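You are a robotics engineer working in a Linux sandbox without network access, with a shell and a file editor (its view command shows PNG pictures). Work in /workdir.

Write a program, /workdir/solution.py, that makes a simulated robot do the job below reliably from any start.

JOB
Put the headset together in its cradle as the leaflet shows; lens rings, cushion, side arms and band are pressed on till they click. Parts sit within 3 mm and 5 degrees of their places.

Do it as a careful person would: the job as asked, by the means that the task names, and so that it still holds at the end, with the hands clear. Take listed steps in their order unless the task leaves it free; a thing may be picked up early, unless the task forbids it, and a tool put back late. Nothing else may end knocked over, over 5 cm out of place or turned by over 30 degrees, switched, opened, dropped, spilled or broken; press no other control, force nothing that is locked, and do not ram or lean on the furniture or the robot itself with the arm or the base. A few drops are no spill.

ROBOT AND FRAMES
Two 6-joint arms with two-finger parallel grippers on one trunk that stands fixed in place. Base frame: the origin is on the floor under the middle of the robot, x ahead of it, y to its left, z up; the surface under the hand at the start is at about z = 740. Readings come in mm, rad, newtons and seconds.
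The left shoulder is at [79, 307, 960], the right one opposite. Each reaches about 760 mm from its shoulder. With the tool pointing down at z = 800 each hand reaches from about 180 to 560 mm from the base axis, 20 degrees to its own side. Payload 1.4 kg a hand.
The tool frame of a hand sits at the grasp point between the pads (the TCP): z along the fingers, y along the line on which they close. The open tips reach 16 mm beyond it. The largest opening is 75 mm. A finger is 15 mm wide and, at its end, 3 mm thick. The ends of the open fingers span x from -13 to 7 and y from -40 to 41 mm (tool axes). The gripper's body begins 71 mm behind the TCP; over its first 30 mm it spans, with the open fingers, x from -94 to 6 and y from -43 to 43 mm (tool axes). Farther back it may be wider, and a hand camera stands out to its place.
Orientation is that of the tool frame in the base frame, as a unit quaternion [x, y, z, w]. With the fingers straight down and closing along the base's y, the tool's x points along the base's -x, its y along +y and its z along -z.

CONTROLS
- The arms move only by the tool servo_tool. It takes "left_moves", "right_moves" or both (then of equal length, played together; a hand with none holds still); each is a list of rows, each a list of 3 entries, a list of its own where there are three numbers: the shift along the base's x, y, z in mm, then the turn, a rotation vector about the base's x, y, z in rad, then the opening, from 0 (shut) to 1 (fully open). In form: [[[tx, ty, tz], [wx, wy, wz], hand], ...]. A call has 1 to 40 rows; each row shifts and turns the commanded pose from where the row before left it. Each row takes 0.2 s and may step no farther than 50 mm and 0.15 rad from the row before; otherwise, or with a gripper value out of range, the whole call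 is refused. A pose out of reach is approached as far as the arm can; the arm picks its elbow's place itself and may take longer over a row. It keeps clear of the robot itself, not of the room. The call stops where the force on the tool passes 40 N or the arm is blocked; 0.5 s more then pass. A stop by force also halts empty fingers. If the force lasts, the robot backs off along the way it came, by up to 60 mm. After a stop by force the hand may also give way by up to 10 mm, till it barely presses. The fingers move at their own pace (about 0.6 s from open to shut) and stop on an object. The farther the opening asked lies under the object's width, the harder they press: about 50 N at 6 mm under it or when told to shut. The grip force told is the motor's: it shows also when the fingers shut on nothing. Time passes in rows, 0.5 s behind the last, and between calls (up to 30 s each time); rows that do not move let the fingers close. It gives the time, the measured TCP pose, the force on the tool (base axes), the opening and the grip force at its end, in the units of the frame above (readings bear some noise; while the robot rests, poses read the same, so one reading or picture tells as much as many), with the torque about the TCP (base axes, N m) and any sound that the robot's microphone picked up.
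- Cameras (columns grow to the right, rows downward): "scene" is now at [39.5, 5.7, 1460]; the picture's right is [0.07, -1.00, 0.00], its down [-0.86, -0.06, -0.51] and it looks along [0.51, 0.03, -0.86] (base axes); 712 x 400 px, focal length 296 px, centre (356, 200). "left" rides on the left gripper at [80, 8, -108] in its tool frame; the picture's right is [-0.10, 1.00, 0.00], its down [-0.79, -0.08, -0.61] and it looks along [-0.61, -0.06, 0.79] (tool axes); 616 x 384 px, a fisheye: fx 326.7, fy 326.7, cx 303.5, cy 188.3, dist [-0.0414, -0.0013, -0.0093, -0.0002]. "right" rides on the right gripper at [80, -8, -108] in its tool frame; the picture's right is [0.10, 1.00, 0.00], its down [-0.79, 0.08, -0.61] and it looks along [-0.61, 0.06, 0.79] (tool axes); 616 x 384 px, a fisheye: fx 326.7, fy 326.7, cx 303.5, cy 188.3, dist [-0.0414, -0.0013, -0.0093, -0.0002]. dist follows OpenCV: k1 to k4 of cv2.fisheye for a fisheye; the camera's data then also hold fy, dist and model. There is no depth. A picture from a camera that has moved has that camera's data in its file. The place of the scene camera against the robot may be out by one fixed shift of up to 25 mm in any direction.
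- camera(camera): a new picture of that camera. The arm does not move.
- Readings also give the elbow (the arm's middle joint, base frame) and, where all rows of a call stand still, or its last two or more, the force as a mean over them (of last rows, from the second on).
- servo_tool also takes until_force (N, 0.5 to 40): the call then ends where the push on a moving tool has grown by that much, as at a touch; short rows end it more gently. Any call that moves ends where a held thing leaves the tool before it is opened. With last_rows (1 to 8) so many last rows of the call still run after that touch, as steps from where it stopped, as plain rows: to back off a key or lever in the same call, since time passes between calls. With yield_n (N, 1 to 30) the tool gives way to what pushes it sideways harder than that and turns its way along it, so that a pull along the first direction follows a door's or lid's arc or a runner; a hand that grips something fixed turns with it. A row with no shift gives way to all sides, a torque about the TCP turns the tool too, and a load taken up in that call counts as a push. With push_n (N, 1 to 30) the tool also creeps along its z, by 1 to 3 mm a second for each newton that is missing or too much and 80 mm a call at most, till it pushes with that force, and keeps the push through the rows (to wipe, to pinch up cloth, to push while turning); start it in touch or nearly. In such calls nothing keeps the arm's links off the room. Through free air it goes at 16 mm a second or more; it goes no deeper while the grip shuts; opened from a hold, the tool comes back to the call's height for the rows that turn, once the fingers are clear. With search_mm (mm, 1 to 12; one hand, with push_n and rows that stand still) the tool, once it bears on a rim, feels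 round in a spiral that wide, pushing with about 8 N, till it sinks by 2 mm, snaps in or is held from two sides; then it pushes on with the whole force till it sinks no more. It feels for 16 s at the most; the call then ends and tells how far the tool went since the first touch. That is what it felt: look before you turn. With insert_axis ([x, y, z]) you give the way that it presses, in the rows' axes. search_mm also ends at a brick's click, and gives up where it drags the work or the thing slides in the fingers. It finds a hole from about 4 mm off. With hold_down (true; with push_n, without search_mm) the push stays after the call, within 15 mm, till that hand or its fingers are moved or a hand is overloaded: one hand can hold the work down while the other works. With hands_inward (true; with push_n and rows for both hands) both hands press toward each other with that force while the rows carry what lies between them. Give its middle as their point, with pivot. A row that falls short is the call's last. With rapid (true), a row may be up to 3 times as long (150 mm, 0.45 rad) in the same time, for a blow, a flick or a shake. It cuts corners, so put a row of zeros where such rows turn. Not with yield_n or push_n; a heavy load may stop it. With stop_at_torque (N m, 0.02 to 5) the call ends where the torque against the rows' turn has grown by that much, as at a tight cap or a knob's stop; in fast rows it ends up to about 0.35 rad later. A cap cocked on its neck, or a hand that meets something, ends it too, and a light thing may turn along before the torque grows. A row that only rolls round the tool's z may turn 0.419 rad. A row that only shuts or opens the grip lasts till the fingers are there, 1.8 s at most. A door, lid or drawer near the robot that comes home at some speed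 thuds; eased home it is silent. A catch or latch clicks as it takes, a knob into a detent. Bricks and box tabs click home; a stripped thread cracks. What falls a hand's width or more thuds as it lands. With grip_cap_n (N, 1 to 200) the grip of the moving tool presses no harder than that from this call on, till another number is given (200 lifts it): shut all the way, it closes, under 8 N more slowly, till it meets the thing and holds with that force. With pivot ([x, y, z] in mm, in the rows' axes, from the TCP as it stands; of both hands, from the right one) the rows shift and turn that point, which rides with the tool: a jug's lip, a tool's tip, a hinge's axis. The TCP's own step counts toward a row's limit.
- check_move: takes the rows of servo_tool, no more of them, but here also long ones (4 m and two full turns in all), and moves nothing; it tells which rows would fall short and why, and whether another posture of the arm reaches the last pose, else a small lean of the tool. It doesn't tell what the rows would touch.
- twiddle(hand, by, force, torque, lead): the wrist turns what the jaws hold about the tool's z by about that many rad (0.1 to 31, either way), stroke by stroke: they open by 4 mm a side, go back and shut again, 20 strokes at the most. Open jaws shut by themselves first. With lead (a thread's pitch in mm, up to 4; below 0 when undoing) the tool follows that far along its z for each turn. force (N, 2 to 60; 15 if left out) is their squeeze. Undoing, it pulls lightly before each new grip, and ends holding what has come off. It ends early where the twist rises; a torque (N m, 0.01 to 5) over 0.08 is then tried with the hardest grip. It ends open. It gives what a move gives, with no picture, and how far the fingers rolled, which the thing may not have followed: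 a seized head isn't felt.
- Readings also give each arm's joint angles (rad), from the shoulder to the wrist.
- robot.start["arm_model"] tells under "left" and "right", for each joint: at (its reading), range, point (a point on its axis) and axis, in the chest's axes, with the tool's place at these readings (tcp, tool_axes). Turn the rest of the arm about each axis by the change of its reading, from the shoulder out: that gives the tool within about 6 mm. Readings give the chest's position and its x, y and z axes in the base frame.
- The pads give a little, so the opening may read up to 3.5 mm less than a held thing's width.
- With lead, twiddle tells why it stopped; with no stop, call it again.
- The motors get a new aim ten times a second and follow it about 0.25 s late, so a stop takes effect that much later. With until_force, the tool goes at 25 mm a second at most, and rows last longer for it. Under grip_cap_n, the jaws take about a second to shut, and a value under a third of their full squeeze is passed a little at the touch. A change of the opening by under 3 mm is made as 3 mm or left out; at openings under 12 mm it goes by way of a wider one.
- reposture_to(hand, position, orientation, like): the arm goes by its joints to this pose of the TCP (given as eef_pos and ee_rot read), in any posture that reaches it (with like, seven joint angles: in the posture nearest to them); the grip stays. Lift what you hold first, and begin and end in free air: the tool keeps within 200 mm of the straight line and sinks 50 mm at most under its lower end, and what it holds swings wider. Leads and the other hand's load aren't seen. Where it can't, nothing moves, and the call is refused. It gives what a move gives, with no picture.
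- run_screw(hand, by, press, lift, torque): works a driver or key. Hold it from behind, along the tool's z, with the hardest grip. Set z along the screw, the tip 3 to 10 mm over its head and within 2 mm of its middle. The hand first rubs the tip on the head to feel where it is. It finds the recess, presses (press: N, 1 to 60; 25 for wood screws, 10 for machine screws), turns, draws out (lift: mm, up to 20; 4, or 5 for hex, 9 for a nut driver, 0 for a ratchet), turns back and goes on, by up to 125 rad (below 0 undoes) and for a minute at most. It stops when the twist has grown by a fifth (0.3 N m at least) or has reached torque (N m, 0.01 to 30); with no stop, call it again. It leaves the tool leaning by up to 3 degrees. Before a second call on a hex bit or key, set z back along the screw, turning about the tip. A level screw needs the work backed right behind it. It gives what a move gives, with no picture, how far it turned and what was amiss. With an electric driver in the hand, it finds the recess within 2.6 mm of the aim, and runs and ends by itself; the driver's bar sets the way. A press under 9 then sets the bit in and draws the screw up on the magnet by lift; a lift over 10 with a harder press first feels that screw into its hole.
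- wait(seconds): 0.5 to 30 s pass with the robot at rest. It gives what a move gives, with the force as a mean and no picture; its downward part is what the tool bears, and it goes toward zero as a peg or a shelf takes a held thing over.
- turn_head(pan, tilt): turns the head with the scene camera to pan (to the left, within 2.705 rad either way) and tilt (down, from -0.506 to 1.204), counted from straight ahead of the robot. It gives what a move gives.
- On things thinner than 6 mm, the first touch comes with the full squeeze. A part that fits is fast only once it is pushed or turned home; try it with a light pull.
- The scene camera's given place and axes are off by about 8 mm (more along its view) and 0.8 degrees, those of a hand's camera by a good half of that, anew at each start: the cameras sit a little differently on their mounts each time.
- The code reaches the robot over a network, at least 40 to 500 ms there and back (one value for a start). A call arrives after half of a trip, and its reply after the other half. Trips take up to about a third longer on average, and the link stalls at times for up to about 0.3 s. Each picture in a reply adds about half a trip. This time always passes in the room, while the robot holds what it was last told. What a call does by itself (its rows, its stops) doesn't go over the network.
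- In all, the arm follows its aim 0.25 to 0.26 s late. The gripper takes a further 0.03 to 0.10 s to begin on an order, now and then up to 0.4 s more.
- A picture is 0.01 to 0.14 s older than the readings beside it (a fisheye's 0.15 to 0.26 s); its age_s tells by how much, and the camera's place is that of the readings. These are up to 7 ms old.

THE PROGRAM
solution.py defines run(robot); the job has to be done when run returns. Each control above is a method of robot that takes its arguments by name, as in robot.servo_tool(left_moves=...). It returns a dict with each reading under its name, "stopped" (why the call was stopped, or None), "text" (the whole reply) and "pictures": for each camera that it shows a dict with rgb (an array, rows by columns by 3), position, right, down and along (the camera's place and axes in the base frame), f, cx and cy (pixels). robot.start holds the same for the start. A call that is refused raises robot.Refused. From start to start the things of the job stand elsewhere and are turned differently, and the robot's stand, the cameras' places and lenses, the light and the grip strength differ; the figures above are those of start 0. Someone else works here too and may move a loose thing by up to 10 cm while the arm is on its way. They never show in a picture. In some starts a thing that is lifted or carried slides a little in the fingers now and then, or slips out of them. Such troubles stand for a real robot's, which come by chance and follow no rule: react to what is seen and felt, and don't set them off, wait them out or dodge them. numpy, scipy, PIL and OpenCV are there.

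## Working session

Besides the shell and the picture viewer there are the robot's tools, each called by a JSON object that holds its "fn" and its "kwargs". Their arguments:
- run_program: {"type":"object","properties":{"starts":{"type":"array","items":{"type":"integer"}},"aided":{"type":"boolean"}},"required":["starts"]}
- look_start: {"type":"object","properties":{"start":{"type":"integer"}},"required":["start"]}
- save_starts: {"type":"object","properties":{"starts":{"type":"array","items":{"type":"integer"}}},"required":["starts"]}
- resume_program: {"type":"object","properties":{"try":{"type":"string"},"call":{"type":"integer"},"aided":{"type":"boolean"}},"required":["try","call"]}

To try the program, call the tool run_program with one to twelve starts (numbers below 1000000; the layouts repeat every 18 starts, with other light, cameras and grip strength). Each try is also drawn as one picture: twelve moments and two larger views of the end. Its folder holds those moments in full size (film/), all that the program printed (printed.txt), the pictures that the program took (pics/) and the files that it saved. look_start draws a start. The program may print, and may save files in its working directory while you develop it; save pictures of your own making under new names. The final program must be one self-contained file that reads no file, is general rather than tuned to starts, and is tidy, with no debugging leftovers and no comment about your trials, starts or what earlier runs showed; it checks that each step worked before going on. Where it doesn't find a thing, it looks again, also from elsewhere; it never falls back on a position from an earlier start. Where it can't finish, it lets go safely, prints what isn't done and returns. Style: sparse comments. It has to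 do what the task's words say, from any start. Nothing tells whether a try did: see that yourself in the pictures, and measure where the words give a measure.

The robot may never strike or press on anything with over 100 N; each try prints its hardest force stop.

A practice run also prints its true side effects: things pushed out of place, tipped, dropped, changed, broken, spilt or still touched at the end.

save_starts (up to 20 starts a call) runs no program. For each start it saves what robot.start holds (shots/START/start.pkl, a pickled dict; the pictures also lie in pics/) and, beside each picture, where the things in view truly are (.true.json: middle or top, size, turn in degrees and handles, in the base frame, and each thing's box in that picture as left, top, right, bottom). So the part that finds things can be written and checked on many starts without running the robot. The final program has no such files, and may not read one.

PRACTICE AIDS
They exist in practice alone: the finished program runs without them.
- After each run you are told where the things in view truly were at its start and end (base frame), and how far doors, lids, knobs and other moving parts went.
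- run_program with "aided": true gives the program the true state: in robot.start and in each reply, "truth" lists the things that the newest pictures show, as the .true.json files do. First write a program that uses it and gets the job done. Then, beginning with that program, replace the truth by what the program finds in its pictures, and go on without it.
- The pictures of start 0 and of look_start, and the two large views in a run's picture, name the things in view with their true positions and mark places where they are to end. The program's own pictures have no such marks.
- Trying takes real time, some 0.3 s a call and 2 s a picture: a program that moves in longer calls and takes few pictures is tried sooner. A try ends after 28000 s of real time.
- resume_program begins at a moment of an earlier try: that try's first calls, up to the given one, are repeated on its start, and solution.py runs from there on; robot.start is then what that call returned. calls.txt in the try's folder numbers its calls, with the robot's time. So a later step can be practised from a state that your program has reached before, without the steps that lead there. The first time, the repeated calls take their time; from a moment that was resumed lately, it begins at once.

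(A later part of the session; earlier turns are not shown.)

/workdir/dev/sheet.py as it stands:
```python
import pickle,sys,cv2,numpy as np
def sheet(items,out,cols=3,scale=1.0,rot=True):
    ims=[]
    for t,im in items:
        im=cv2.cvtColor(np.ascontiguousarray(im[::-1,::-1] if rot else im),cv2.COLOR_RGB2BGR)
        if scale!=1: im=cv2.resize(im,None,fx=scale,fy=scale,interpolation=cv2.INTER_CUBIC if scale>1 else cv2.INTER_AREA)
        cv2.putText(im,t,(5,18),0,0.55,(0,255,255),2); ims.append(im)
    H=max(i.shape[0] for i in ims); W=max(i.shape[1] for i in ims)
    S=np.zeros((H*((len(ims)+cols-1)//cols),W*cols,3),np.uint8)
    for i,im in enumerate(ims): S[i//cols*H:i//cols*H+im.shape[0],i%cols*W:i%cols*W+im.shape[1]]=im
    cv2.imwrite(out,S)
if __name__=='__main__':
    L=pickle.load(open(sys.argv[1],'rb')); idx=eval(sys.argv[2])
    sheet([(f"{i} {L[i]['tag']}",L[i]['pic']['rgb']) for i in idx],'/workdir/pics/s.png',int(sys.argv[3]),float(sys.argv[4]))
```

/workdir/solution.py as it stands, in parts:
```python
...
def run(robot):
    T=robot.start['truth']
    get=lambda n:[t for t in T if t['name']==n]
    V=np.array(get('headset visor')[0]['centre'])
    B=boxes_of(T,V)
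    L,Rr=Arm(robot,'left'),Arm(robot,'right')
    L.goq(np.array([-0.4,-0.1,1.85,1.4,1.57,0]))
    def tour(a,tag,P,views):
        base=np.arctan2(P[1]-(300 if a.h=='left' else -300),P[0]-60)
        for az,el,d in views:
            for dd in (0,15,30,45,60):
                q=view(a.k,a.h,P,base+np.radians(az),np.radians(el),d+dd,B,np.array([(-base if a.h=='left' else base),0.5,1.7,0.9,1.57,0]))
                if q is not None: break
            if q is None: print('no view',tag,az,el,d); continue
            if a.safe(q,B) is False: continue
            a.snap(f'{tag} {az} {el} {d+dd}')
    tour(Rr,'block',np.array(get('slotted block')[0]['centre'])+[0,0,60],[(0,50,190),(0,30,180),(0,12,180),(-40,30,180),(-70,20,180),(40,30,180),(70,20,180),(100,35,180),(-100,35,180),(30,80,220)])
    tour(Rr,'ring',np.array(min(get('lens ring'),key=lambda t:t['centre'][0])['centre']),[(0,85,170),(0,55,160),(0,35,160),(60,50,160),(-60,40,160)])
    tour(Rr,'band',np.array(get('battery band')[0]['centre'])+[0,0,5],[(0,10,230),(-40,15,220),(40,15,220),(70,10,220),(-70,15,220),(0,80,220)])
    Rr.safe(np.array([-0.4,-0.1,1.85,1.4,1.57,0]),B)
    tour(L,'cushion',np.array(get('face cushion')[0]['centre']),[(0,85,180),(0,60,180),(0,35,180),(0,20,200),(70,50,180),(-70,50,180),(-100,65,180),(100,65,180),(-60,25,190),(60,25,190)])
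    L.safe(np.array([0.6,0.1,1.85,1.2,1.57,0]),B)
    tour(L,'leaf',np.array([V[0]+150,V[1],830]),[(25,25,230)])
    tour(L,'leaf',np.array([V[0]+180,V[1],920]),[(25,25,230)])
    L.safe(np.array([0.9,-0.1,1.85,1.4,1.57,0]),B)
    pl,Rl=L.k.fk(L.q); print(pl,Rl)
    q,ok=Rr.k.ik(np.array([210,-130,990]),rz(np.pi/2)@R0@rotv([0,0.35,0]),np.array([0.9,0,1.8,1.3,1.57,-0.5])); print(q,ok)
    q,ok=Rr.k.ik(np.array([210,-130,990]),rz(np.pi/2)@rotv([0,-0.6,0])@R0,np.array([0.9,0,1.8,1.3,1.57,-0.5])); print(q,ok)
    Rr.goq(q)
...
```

View /workdir/pics/s.png

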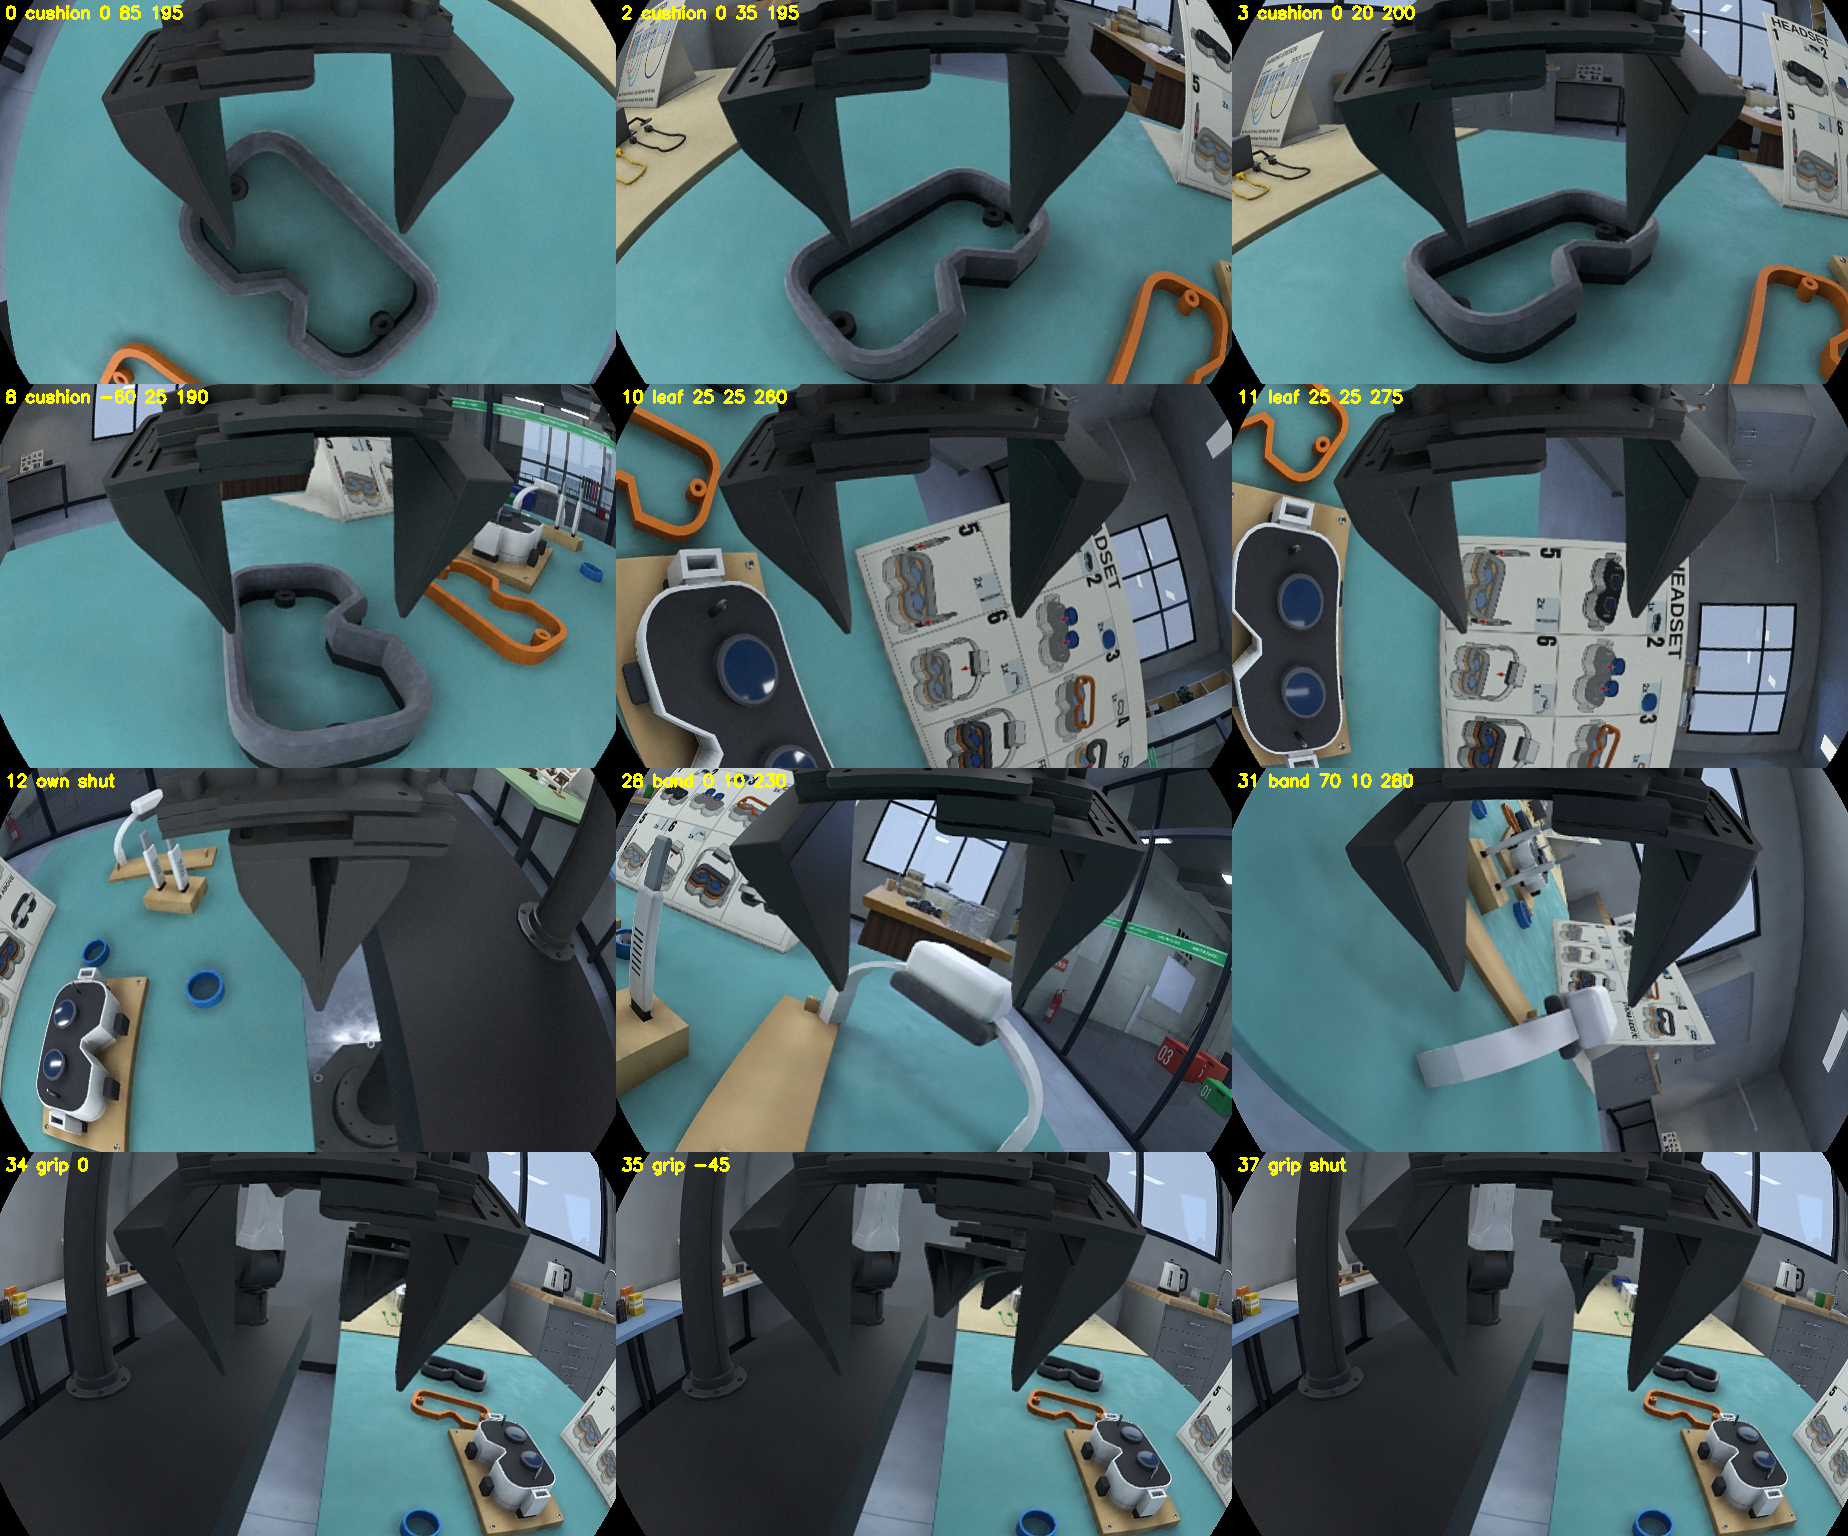

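```bash
cd /workdir/dev && cat > crop.py <<'EOF'
import pickle,sys,cv2,numpy as np
from sheet import sheet
def load(run): 
    import glob
    return pickle.load(open(glob.glob(f'/workdir/runs/{run:03d}_*/log.pkl')[0],'rb'))
def crop(im,x0,y0,w,h,s,gam=1.0,grid=True):
    im=im[::-1,::-1][y0:y0+h,x0:x0+w]
    im=(255*(im/255.)**gam).astype(np.uint8)
    im=cv2.resize(im,None,fx=s,fy=s,interpolation=cv2.INTER_CUBIC)
    if grid:
        for x in range((x0+19)//20*20,x0+w,20):
            X=int((x-x0+.5)*s); cv2.line(im,(X,im.shape[0]-8),(X,im.shape[0]),(255,255,0)); cv2.putText(im,str(x),(X-12,im.shape[0]-10),0,0.4,(255,255,0))
        for y in range((y0+19)//20*20,y0+h,20):
            Y=int((y-y0+.5)*s); cv2.line(im,(0,Y),(8,Y),(255,255,0)); cv2.putText(im,str(y),(10,Y+4),0,0.4,(255,255,0))
    return im
EOF
python3 -c "
from crop import *
A=load(4);B=load(5)
sheet([('',crop(A[8]['pic']['rgb'],160,210,320,170,4,.7)),('',crop(A[10]['pic']['rgb'],200,220,320,164,4,.7))],'/workdir/pics/s.png',1,1,False)"
```

```text
(no output)
```

View /workdir/pics/s.png

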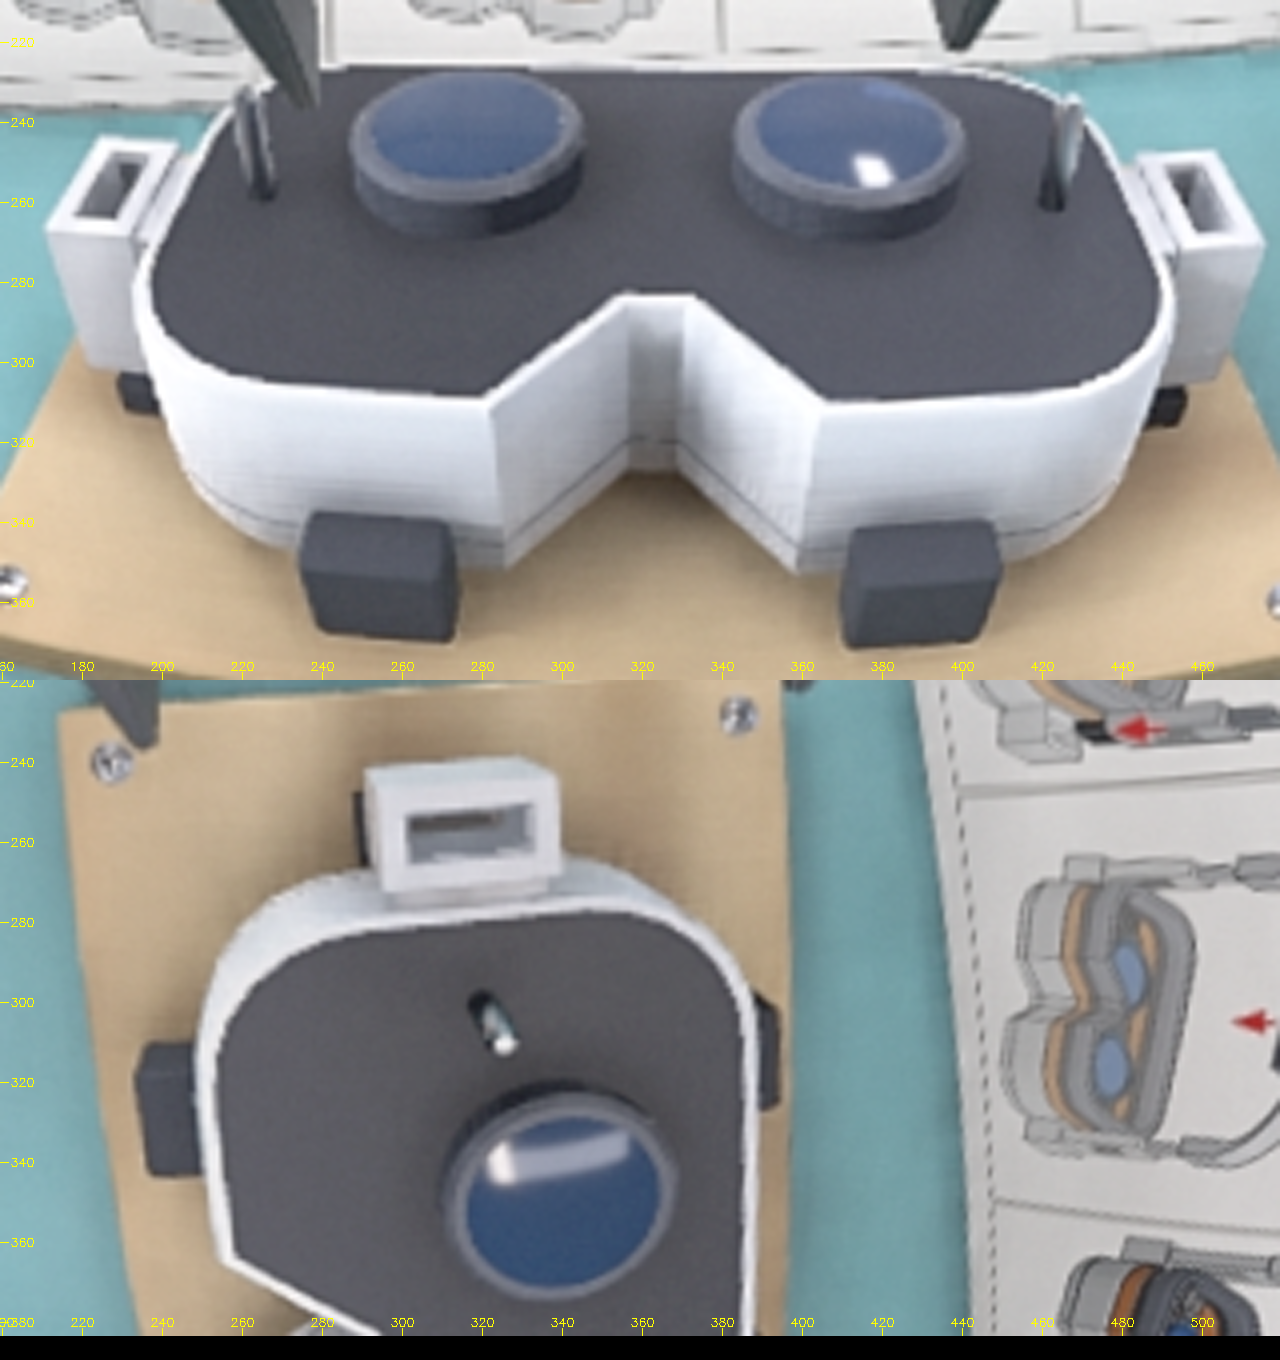

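```bash
cd /workdir/dev && cat > vis.py <<'EOF'
import numpy as np, cv2
from scipy.spatial.transform import Rotation as Rot
from scipy.ndimage import map_coordinates
def rotv(v): return Rot.from_rotvec(v).as_matrix()
def rz(a): return rotv([0,0,a])
def logr(R): return Rot.from_matrix(R).as_rotvec()
def frame(p=(0,0,0),R=np.eye(3)):
    T=np.eye(4); T[:3,:3]=R; T[:3,3]=p; return T
def inv(T): return frame(-T[:3,:3].T@T[:3,3],T[:3,:3].T)
def apply(T,P): return np.asarray(P,float)@T[:3,:3].T+T[:3,3]
def twist(x): return frame(x[:3],rotv(x[3:6]))
def untwist(T): return np.r_[T[:3,3],logr(T[:3,:3])]
def unit(v): return v/np.maximum(np.linalg.norm(v,axis=-1,keepdims=True),1e-12)

class Picture:
    def __init__(s,d):
        s.rgb=d['rgb']; s.f=d['f']; s.c=np.array([d['cx'],d['cy']]); s.k=d.get('dist')
        s.T=frame(d['position'],Rot.from_matrix(np.c_[d['right'],d['down'],d['along']]).as_matrix())
        s.img=cv2.GaussianBlur(s.rgb.astype(np.float32),(0,0),0.7)
    def radius(s,t):
        k=s.k; t2=t*t
        return t*(1+t2*(k[0]+t2*(k[1]+t2*(k[2]+t2*k[3]))))
    def project(s,P):
        if s.k is None: return s.c+s.f*P[...,:2]/np.maximum(P[...,2:],1e-3)
        r=np.maximum(np.linalg.norm(P[...,:2],axis=-1,keepdims=True),1e-9)
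        return s.c+s.f*s.radius(np.minimum(np.arctan2(r,P[...,2:]),1.35))*P[...,:2]/r
    def rays(s,uv):
        m=(np.asarray(uv,float)-s.c)/s.f
        if s.k is None: return unit(np.concatenate([m,np.ones_like(m[...,:1])],-1))
        r=np.maximum(np.linalg.norm(m,axis=-1,keepdims=True),1e-9)
        g=np.linspace(0,1.35,400); t=np.interp(r,s.radius(g),g)
        return np.concatenate([np.sin(t)*m/r,np.cos(t)],-1)
    def sample(s,uv):
        uv=np.asarray(uv,np.float32)
        if uv.ndim==2: return s.sample(uv[:,None])[:,0]
        return cv2.remap(s.img,uv[...,0],uv[...,1],cv2.INTER_CUBIC,borderMode=cv2.BORDER_REPLICATE)
EOF
cat > rect.py <<'EOF'
from vis import *; from crop import *
def rect(p,Tc,To,z,w,h,s,gam=0.7):
    X,Y=np.meshgrid(np.arange(-w/2,w/2,1/s),-np.arange(-h/2,h/2,1/s))
    im=p.sample(p.project(apply(inv(Tc)@To,np.stack([X,Y,X*0+z],-1))))
    im=(255*(np.clip(im,0,255)/255)**gam).astype(np.uint8)
    for x in range(-int(w/20)*10,int(w/2),10):
        for y in range(-int(h/20)*10,int(h/2),10):
            cv2.circle(im,(int((x+w/2)*s),int((h/2-y)*s)),2 if x and y else 3,(255,0,0) if x%50==0 or y%50==0 else (255,255,0),-1)
    return im
if __name__=='__main__':
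    A=load(4)
    p=Picture(A[11]['pic']); a=rect(p,p.T,frame([370,372,740],rz(np.radians(-175))),12,240,150,5)
    p=Picture(A[1]['pic']); b=rect(p,p.T,frame([500,170,740],rz(np.radians(-90))),55,240,150,5)
    sheet([('',a),('',b)],'/workdir/pics/s.png',1,1,False)
EOF
python3 rect.py
```

```text
(no output)
```

View /workdir/pics/s.png

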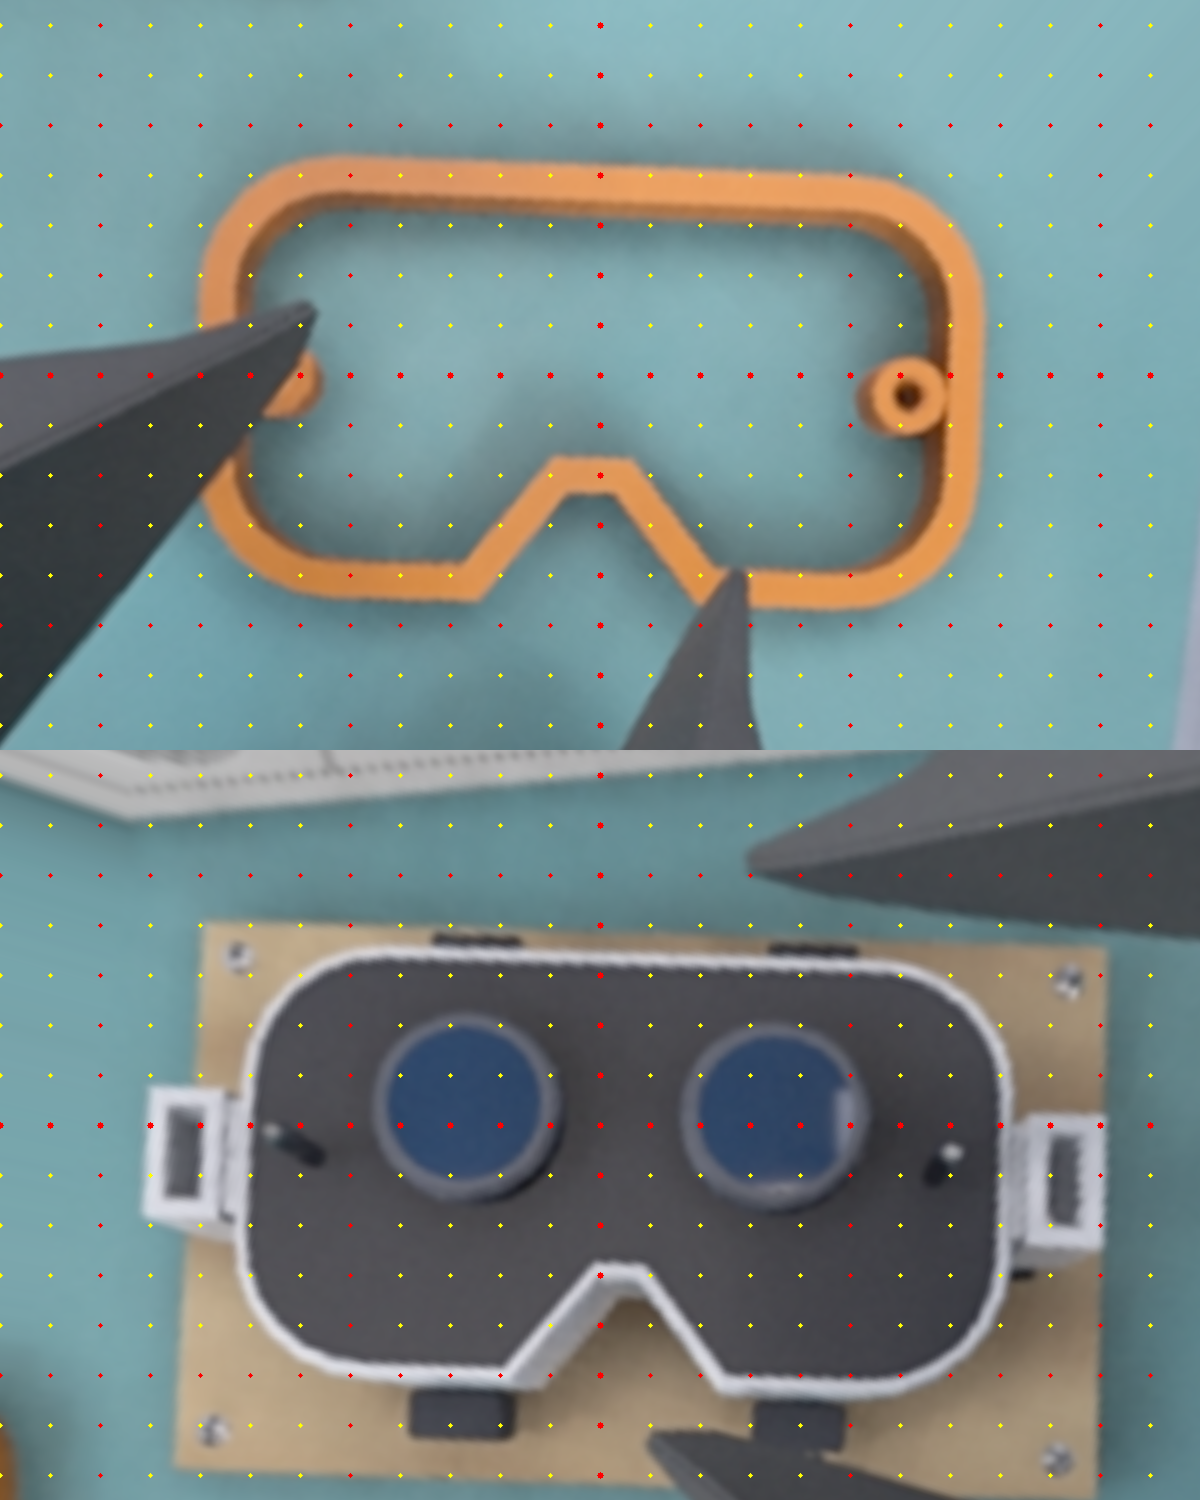

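```bash
cd /workdir/dev && cat >> vis.py <<'EOF'

COLOURS=dict(table=(100,160,160),white=(205,208,220),face=(55,55,62),barrel=(80,84,98),lens=(35,60,105),wood=(185,155,110),
  black=(28,28,33),orange=(205,115,45),blue=(30,100,175),foam=(85,88,100),grey=(110,115,125),hand=(55,55,58),steel=(90,95,100),hole=(90,92,100),glass=(55,95,115))
NAMES=list(COLOURS); RGB=np.array([COLOURS[n] for n in NAMES],float)
def loft(rings,colour,tube=False):
    """rings: counter-clockwise loops, bottom to top on the outside. colour: one name or one per band (+2 caps)"""
    V=np.array(rings,float); m,n=V.shape[:2]; V=V.reshape(-1,3)
    bands=m if tube else m-1
    cols=[colour]*(bands+2) if isinstance(colour,str) else list(colour)
    F=[];C=[]
    for i in range(bands):
        for j in range(n):
            a,b,c,d=i*n+j,i*n+(j+1)%n,(i+1)%m*n+(j+1)%n,(i+1)%m*n+j
            F+=[(a,b,c),(a,c,d)]; C+=[cols[i]]*2
    if not tube:
        V=np.vstack([V,V[:n].mean(0),V[-n:].mean(0)])
        for j in range(n):
            F+=[(m*n,(j+1)%n,j),(m*n+1,(m-1)*n+j,(m-1)*n+(j+1)%n)]; C+=[cols[-2],cols[-1]]
    return V,np.array(F),np.array([NAMES.index(c) for c in C])
def at(xy,z,shift=(0,0)): return np.c_[np.asarray(xy)+shift,np.full(len(xy),z)]
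def circle(r,n=24):
    a=np.arange(n)*2*np.pi/n; return r*np.c_[np.cos(a),np.sin(a)]
def rect2(a,b,r=0,n=3):
    if r==0: return np.array([(a,-b),(a,b),(-a,b),(-a,-b)],float)
    out=[]
    for k,(sx,sy) in enumerate([(1,-1),(1,1),(-1,1),(-1,-1)]):
        t=(k-1+np.linspace(0,1,n))*np.pi/2
        out.append(np.c_[sx*(a-r)+r*np.cos(t),sy*(b-r)+r*np.sin(t)])
    return np.vstack(out)
def grow(xy,d):
    e=unit(np.roll(xy,-1,0)-xy); n=np.c_[e[:,1],-e[:,0]]; m=np.roll(n,1,0)
    return xy+d*(n+m)/(1+(n*m).sum(1))[:,None]
def block(a,b,z0,z1,colour,shift=(0,0)): return loft([at(rect2(a,b),z0,shift),at(rect2(a,b),z1,shift)],colour)
def moved(s,T): return apply(T,s[0]),s[1],s[2]
class Mesh:
    def __init__(s,solids,step=2.5):
        o=np.cumsum([0]+[len(v) for v,f,c in solids])
        s.V=np.vstack([v for v,f,c in solids]); s.F=np.vstack([f+k for (v,f,c),k in zip(solids,o)]); s.C=np.concatenate([c for v,f,c in solids])
        t=s.V[s.F]; s.N=unit(np.cross(t[:,1]-t[:,0],t[:,2]-t[:,0]))
        side={(a,b):i for i,f in enumerate(s.F.tolist()) for a,b in zip(f,f[1:]+f[:1])}
        rows=[]; rng=np.random.default_rng(0)
        for (a,b),i in side.items():
            j=side[b,a]; bend=s.N[i]@s.N[j]
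            if a<b and (bend<0.9995 or s.C[i]!=s.C[j]):
                n=max(1,int(round(np.linalg.norm(s.V[a]-s.V[b])/step)))
                rows+=[(a,b,i,j,(k+.5)/n,bend<0.5 or s.C[i]!=s.C[j]) for k in range(n)]
        rows=np.array(rows); s.a,s.b,s.i,s.j=rows[:,:4].T.astype(int); s.t=rows[:,4:5]; s.sharp=rows[:,5]>0
        s.P=s.points(s.V); s.D=unit(s.V[s.b]-s.V[s.a])
    def points(s,V): return V[s.a]*(1-s.t)+V[s.b]*s.t
def cast(rays,scene):
    """scene: [(mesh, pose in camera)] -> depth, owner, face"""
    depth=np.full(len(rays),np.inf); owner=np.full(len(rays),-1); face=np.zeros(len(rays),int)
    rays=rays.astype(np.float32)
    for k,(m,T) in enumerate(scene):
        V=apply(T,m.V); mid=unit(V.mean(0)); cone=(unit(V)@mid).min()
        near=np.flatnonzero(rays@mid>=cone-1e-4) if cone>0 else np.arange(len(rays))
        A,B,C=V[m.F].transpose(1,0,2); bc=np.cross(B,C); det=(A*bc).sum(1); f=np.flatnonzero(det<0)
        if not len(near) or not len(f): continue
        u,v,w=[rays[near]@x[f].T.astype(np.float32) for x in(bc,np.cross(C,A),np.cross(A,B))]
        r,c=np.nonzero((u<=0)&(v<=0)&(w<=0))
        d=det[f[c]]/np.minimum(u[r,c]+v[r,c]+w[r,c],-1e-9); r=near[r]
        o=np.argsort(-d); o=o[d[o]<depth[r[o]]]
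        depth[r[o]]=d[o]; owner[r[o]]=k; face[r[o]]=f[c[o]]
    return depth,owner,face
def edges(pic,scene,k,up,mask=None,back='table'):
    m,T=scene[k]; eye=inv(T)[:3,3]-m.P
    f1,f2=(m.N[m.i]*eye).sum(1)>0,(m.N[m.j]*eye).sum(1)>0
    idx=np.flatnonzero((f1!=f2)|(f1&m.sharp))
    P=apply(T,m.P[idx]); uv=pic.project(P); t=pic.project(P+m.D[idx]@T[:3,:3].T)-uv
    h,w=pic.rgb.shape[:2]
    ok=(uv>4).all(1)&(uv<[w-5,h-5]).all(1)&(P[:,2]>20)&(np.linalg.norm(t,axis=1)*np.linalg.norm(P,axis=1)>0.3*pic.f)
    if pic.k is not None: ok&=np.linalg.norm(uv-pic.c,axis=1)<300
    if mask is not None: ok[ok]=~mask[uv[ok,1].round().astype(int),uv[ok,0].round().astype(int)]
    idx,P,uv,t=idx[ok],P[ok],uv[ok],unit(t[ok]); n=np.c_[-t[:,1],t[:,0]]
    offs=np.array([-0.3,0.3,-1.6,1.6])
    depth,owner,face=[x.reshape(4,-1) for x in cast(pic.rays(uv+offs[:,None,None]*n).reshape(-1,3),scene)]
    col=np.zeros(depth.shape+(3,))+COLOURS[back]
    for j,(mm,TT) in enumerate(scene):
        sel=owner==j; col[sel]=RGB[mm.C[face[sel]]]*(0.75+0.25*mm.N[face[sel]]@(up@TT[:3,:3]))[:,None]
    r=np.linalg.norm(P,axis=1)
    seen=(depth[:2].max(0)>r-0.6)&(depth[:2].min(0)>r-2.5)&(owner[:2]==k).any(0)
    d=col[1]-col[0]; size=np.linalg.norm(d,axis=1)
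    seen&=(size>14)&(np.linalg.norm(col[3]-col[2]-d,axis=1)<0.5*size)
    return dict(idx=idx[seen],uv=uv[seen],n=n[seen],d=unit(d[seen]),size=size[seen],open=(owner[:2]<0).any(0)[seen])
def search(pic,e,uv,reach):
    ts=np.arange(-reach-1,reach+1.01,0.5); n=e['n']; tang=np.c_[n[:,1],-n[:,0]]
    prof=sum(pic.sample(uv[:,None]+ts[:,None]*n[:,None]+k*tang[:,None]) for k in(-1,0,1))/3
    G=prof[:,2:]-prof[:,:-2]; ts=ts[1:-1]
    g=np.einsum('ntc,nc->nt',G,e['d']); mag=np.linalg.norm(G,axis=2)
    g=np.where(e['open'][:,None],np.maximum(g,0.5*mag),g)
    peak=(g[:,1:-1]>=g[:,:-2])&(g[:,1:-1]>g[:,2:])
    score=np.where(peak,np.minimum(g[:,1:-1],0.3*e['size'][:,None])*np.exp(-0.5*(ts[1:-1]/(0.7*reach))**2),0)
    j=score.argmax(1)+1; r=np.arange(len(j)); a,b,c=g[r,j-1],g[r,j],g[r,j+1]
    off=ts[j]+0.25*(a-c)/np.minimum(a-2*b+c,-1e-6)
    w=np.clip((b-2)/10,0,1)*(score.max(1)>0)
    return uv+np.clip(off,-reach,reach)[:,None]*n,w
EOF
cat > mdl.py <<'EOF'
from vis import *
P0=dict(ga=81,gb=45,gr=28,n1=23,n2=5,nd=-22,sw=7.5,sh=12,ex=65.5,ey=0,eo=8,ei=3,eh=12,
 fz=55,fa=80,fb=44,fr=27,f1=24,f2=5.5,fd=-21,rim=2.5,rz=54.5,rim2=2.5,vz0=12,
 lx=32.8,ly=13,lr=19.8,lz=63,lb=1.5,lg=16.5,px=65.5,py=0,pr=2.5,pz=75,
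 kx=94,ky=0,ka=8,kb=14,kz=52,kz0=24,ha=4,hb=9.5,
 ba=122,bb=72,bz=8,cx=45,cy=53,ca=14,cb=6,cz=28,
 ro=23.5,ri=20.5,rh=15,rbev=0.8,
 ub=8,uw=7.5,uo=1.5,uz1=12,uz2=22,uh=27.5,ut=3,ueh=8,uo0=0,ui=1.5,
 aa=4.5,ab=12,az0=22,az1=93,ar=2.5,pa=3,pb=8.5,ta=2.5,tb=7.5,ah=123,
 sx=22.5,
 dx=95,da=5.5,db=11,dz=28,dt=2,dw=10,dtop=83,Ba=36,Bb=20,Bz0=84,Bz1=108,Br=6,Qa=40,Qb=24,Qz0=70,Qz1=81,Qr=4,dzc=30,dp=2.0)
def goggle(a,b,r,n1,n2,nd):
    return np.vstack([rect2(a,b,r,7),[(-n1,-b),(-n2,nd),(n2,nd),(n1,-b)]])
def outline(p): return goggle(p['ga'],p['gb'],p['gr'],p['n1'],p['n2'],p['nd'])
def sweep(xy,prof,col,shift=(0,0)): return loft([at(grow(xy,d),z,shift) for d,z in prof],col,True)
def turned(prof,col,shift=(0,0),tube=False,n=24): return loft([at(circle(r,n),z,shift) for r,z in prof],col,tube)
def eyelets(p,h,col): return [turned([(p['eo'],0),(p['eo'],h),(p['ei'],h),(p['ei'],0)],[col,col,'black',col],(s*p['ex'],p['ey']),True,16) for s in(-1,1)]
def spacer(p): return [sweep(outline(p),[(0,0),(0,p['sh']),(-p['sw'],p['sh']),(-p['sw'],0)],'orange')]+eyelets(p,p['eh'],'orange')
def cushion(p):
    w=p['uw'];o=p['uo'];i=p['ui'];t=p['ut']
    return [sweep(outline(p),[(p['uo0'],0),(p['uo0'],p['ub']),(-w,p['ub']),(-w,0)],'black'),
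      sweep(outline(p),[(p['uo0'],p['ub']),(o,p['uz1']),(o,p['uz2']),(o-t,p['uh']),(-w-i+t,p['uh']),(-w-i,p['uz2']),(-w-i,p['uz1']),(-w,p['ub'])],'foam')]+eyelets(p,p['ueh'],'black')
def ring(p):
    b=p['rbev']
    return [turned([(p['ro'],0),(p['ro'],p['rh']-b),(p['ro']-b,p['rh']),(p['ri'],p['rh']),(p['ri'],0)],'blue',tube=True,n=40),turned([(p['ri'],p.get('gz',10)),(p['ri'],p.get('gz',10)+1)],'glass',n=40)]
def visor(p):
    g=goggle(p['fa'],p['fb'],p['fr'],p['f1'],p['f2'],p['fd'])
    S=[loft([at(grow(g,p['rim2']),p['vz0']),at(grow(g,p['rim']),p['rz']),at(g,p['fz'])],['white','white','white','face']),block(p['ba'],p['bb'],0,p['bz'],'wood')]
    for s in(-1,1):
        S.append(turned([(p['lr'],p['fz']),(p['lr'],p['lz']-p['lb']),(p['lr']-p['lb'],p['lz']),(p['lg'],p['lz'])],['face','barrel','barrel','face','lens'],(s*p['lx'],p['ly']),n=32))
        S.append(turned([(p['pr'],p['fz']),(p['pr'],p['pz']-3),(1,p['pz'])],'steel',(s*p['px'],p['py']),n=10))
        c=(s*p['kx'],p['ky']); o=rect2(p['ka'],p['kb']); i=rect2(p['ha'],p['hb'])
        S.append(loft([at(o,p['kz0'],c),at(o,p['kz'],c),at(i,p['kz'],c),at(i,p['kz0']+3,c)],['white','white','hole','white','hole']))
        S.append(block(3,11,p['kz0'],p['kz']-3,'white',(s*84,0)))
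        for t in(-1,1): S.append(block(p['ca'],p['cb'],p['bz'],p['cz'],'face',(s*p['cx'],t*p['cy'])))
    return S
def sidearm(p):
    o=rect2(p['aa'],p['ab'],p['ar']); i=grow(o,-1.2); t=rect2(p['ta'],p['tb'])
    return [block(p['pa'],p['pb'],0,p['az0'],'black'),loft([at(i,p['az0']),at(o,p['az0']+1.5),at(o,p['az1']-1.5),at(i,p['az1'])],'white'),
      loft([at(t,p['az1']),at(t,p['ah']-2),at(grow(t,-0.7),p['ah'])],'grey')]
def holder(p):
    return [block(45,30,0,24,'wood')]+[moved(s,frame([k*p['sx'],0,6])) for k in(-1,1) for s in sidearm(p)]
def pillow(a,b,z0,z1,r,col):
    return loft([at(rect2(a-r*(1-np.cos(t)),b-r*(1-np.cos(t)),r*np.cos(t)+0.01,4),(z1-r if k>3 else z0+r)+r*np.sin(t)) for k,t in enumerate(np.radians([-90,-60,-30,0,0,30,60,90]))],col)
def band(p):
    t=np.linspace(0,np.pi,25); e=2/p['dp']
    c=np.c_[p['dx']*np.sign(np.cos(t))*np.abs(np.cos(t))**e,p['dzc']+(p['dtop']-p['dzc'])*np.abs(np.sin(t))**e]
    c=np.vstack([[p['dx'],p['dz']-3],c,[-p['dx'],p['dz']-3]])
    d=unit(np.gradient(c,axis=0)); n=np.c_[d[:,1],-d[:,0]]
    rings=[[(ci[0]+a*ni[0],b,ci[1]+a*ni[1]) for a,b in rect2(p['dt'],p['dw'])] for ci,ni in zip(c,n)]
    return [loft(rings,'white'),pillow(p['Ba'],p['Bb'],p['Bz0'],p['Bz1'],p['Br'],'white'),pillow(p['Qa'],p['Qb'],p['Qz0'],p['Qz1'],p['Qr'],'foam')]+\
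      [block(p['da'],p['db'],0,p['dz'],'white',(s*p['dx'],0)) for s in(-1,1)]
BUILD=dict(visor=visor,spacer=spacer,cushion=cushion,ring=ring,holder=holder,band=band)
EOF
cat > ba0.py <<'EOF'
from mdl import *; from crop import *
import sys,pickle
def handmask(L,cam):
    ims=np.array([l['pic']['rgb'] for l in L if l['cam']==cam and l['r'][cam+'_width']>70]).max(3)
    m=(np.percentile(ims,85,axis=0)<125)&(np.percentile(ims,60,axis=0)<100)
    m=cv2.morphologyEx(m.astype(np.uint8),cv2.MORPH_OPEN,np.ones((3,3)))
    return cv2.dilate(m,np.ones((9,9)))>0
def world(run):
    L=load(run); T={}
    for l in L:
        for t in l['truth']: T[t['name'],tuple(t['centre'])]=t
    W=[]
    for (n,c),t in T.items():
        k={'spacer frame':'spacer','lens ring':'ring','face cushion':'cushion','battery band':'band','headset visor':'visor','slotted block':'holder'}.get(n)
        if k: W.append([k,frame([c[0],c[1],740 if not t['tilt'] else 744],rz(np.radians(t['yaw'])))])
    return L,W
def draw(pic,es,s=2,box=None):
    im=cv2.resize((255*(pic.rgb/255.)**0.75).astype(np.uint8),None,fx=s,fy=s,interpolation=cv2.INTER_CUBIC)
    for uv,col in es:
        for u in uv: cv2.circle(im,tuple(((u+.5)*s-.5).round().astype(int)),1,col,-1)
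    if box is not None: im=im[box[1]*s:box[3]*s,box[0]*s:box[2]*s]
    return im
if __name__=='__main__':
    M={k:Mesh(f(P0)) for k,f in BUILD.items()}
    L,W=world(4); mk={c:handmask(L,c) for c in('left','right')}
    out=[]
    for i in (1,8,12,21,25,26):
        p=Picture(L[i]['pic']); sc=[(M[k],inv(p.T)@T) for k,T in W]
        es=[(edges(p,sc,k,p.T[2,:3],mk[L[i]['cam']])['uv'],(255,0,0)) for k in range(len(sc))]
        out.append((str(i),draw(p,es)))
    sheet(out,'/workdir/pics/s.png',2,0.75)
EOF
time python3 ba0.py
```

```text
real	0m1.266s
user	0m1.578s
sys	0m0.234s
```

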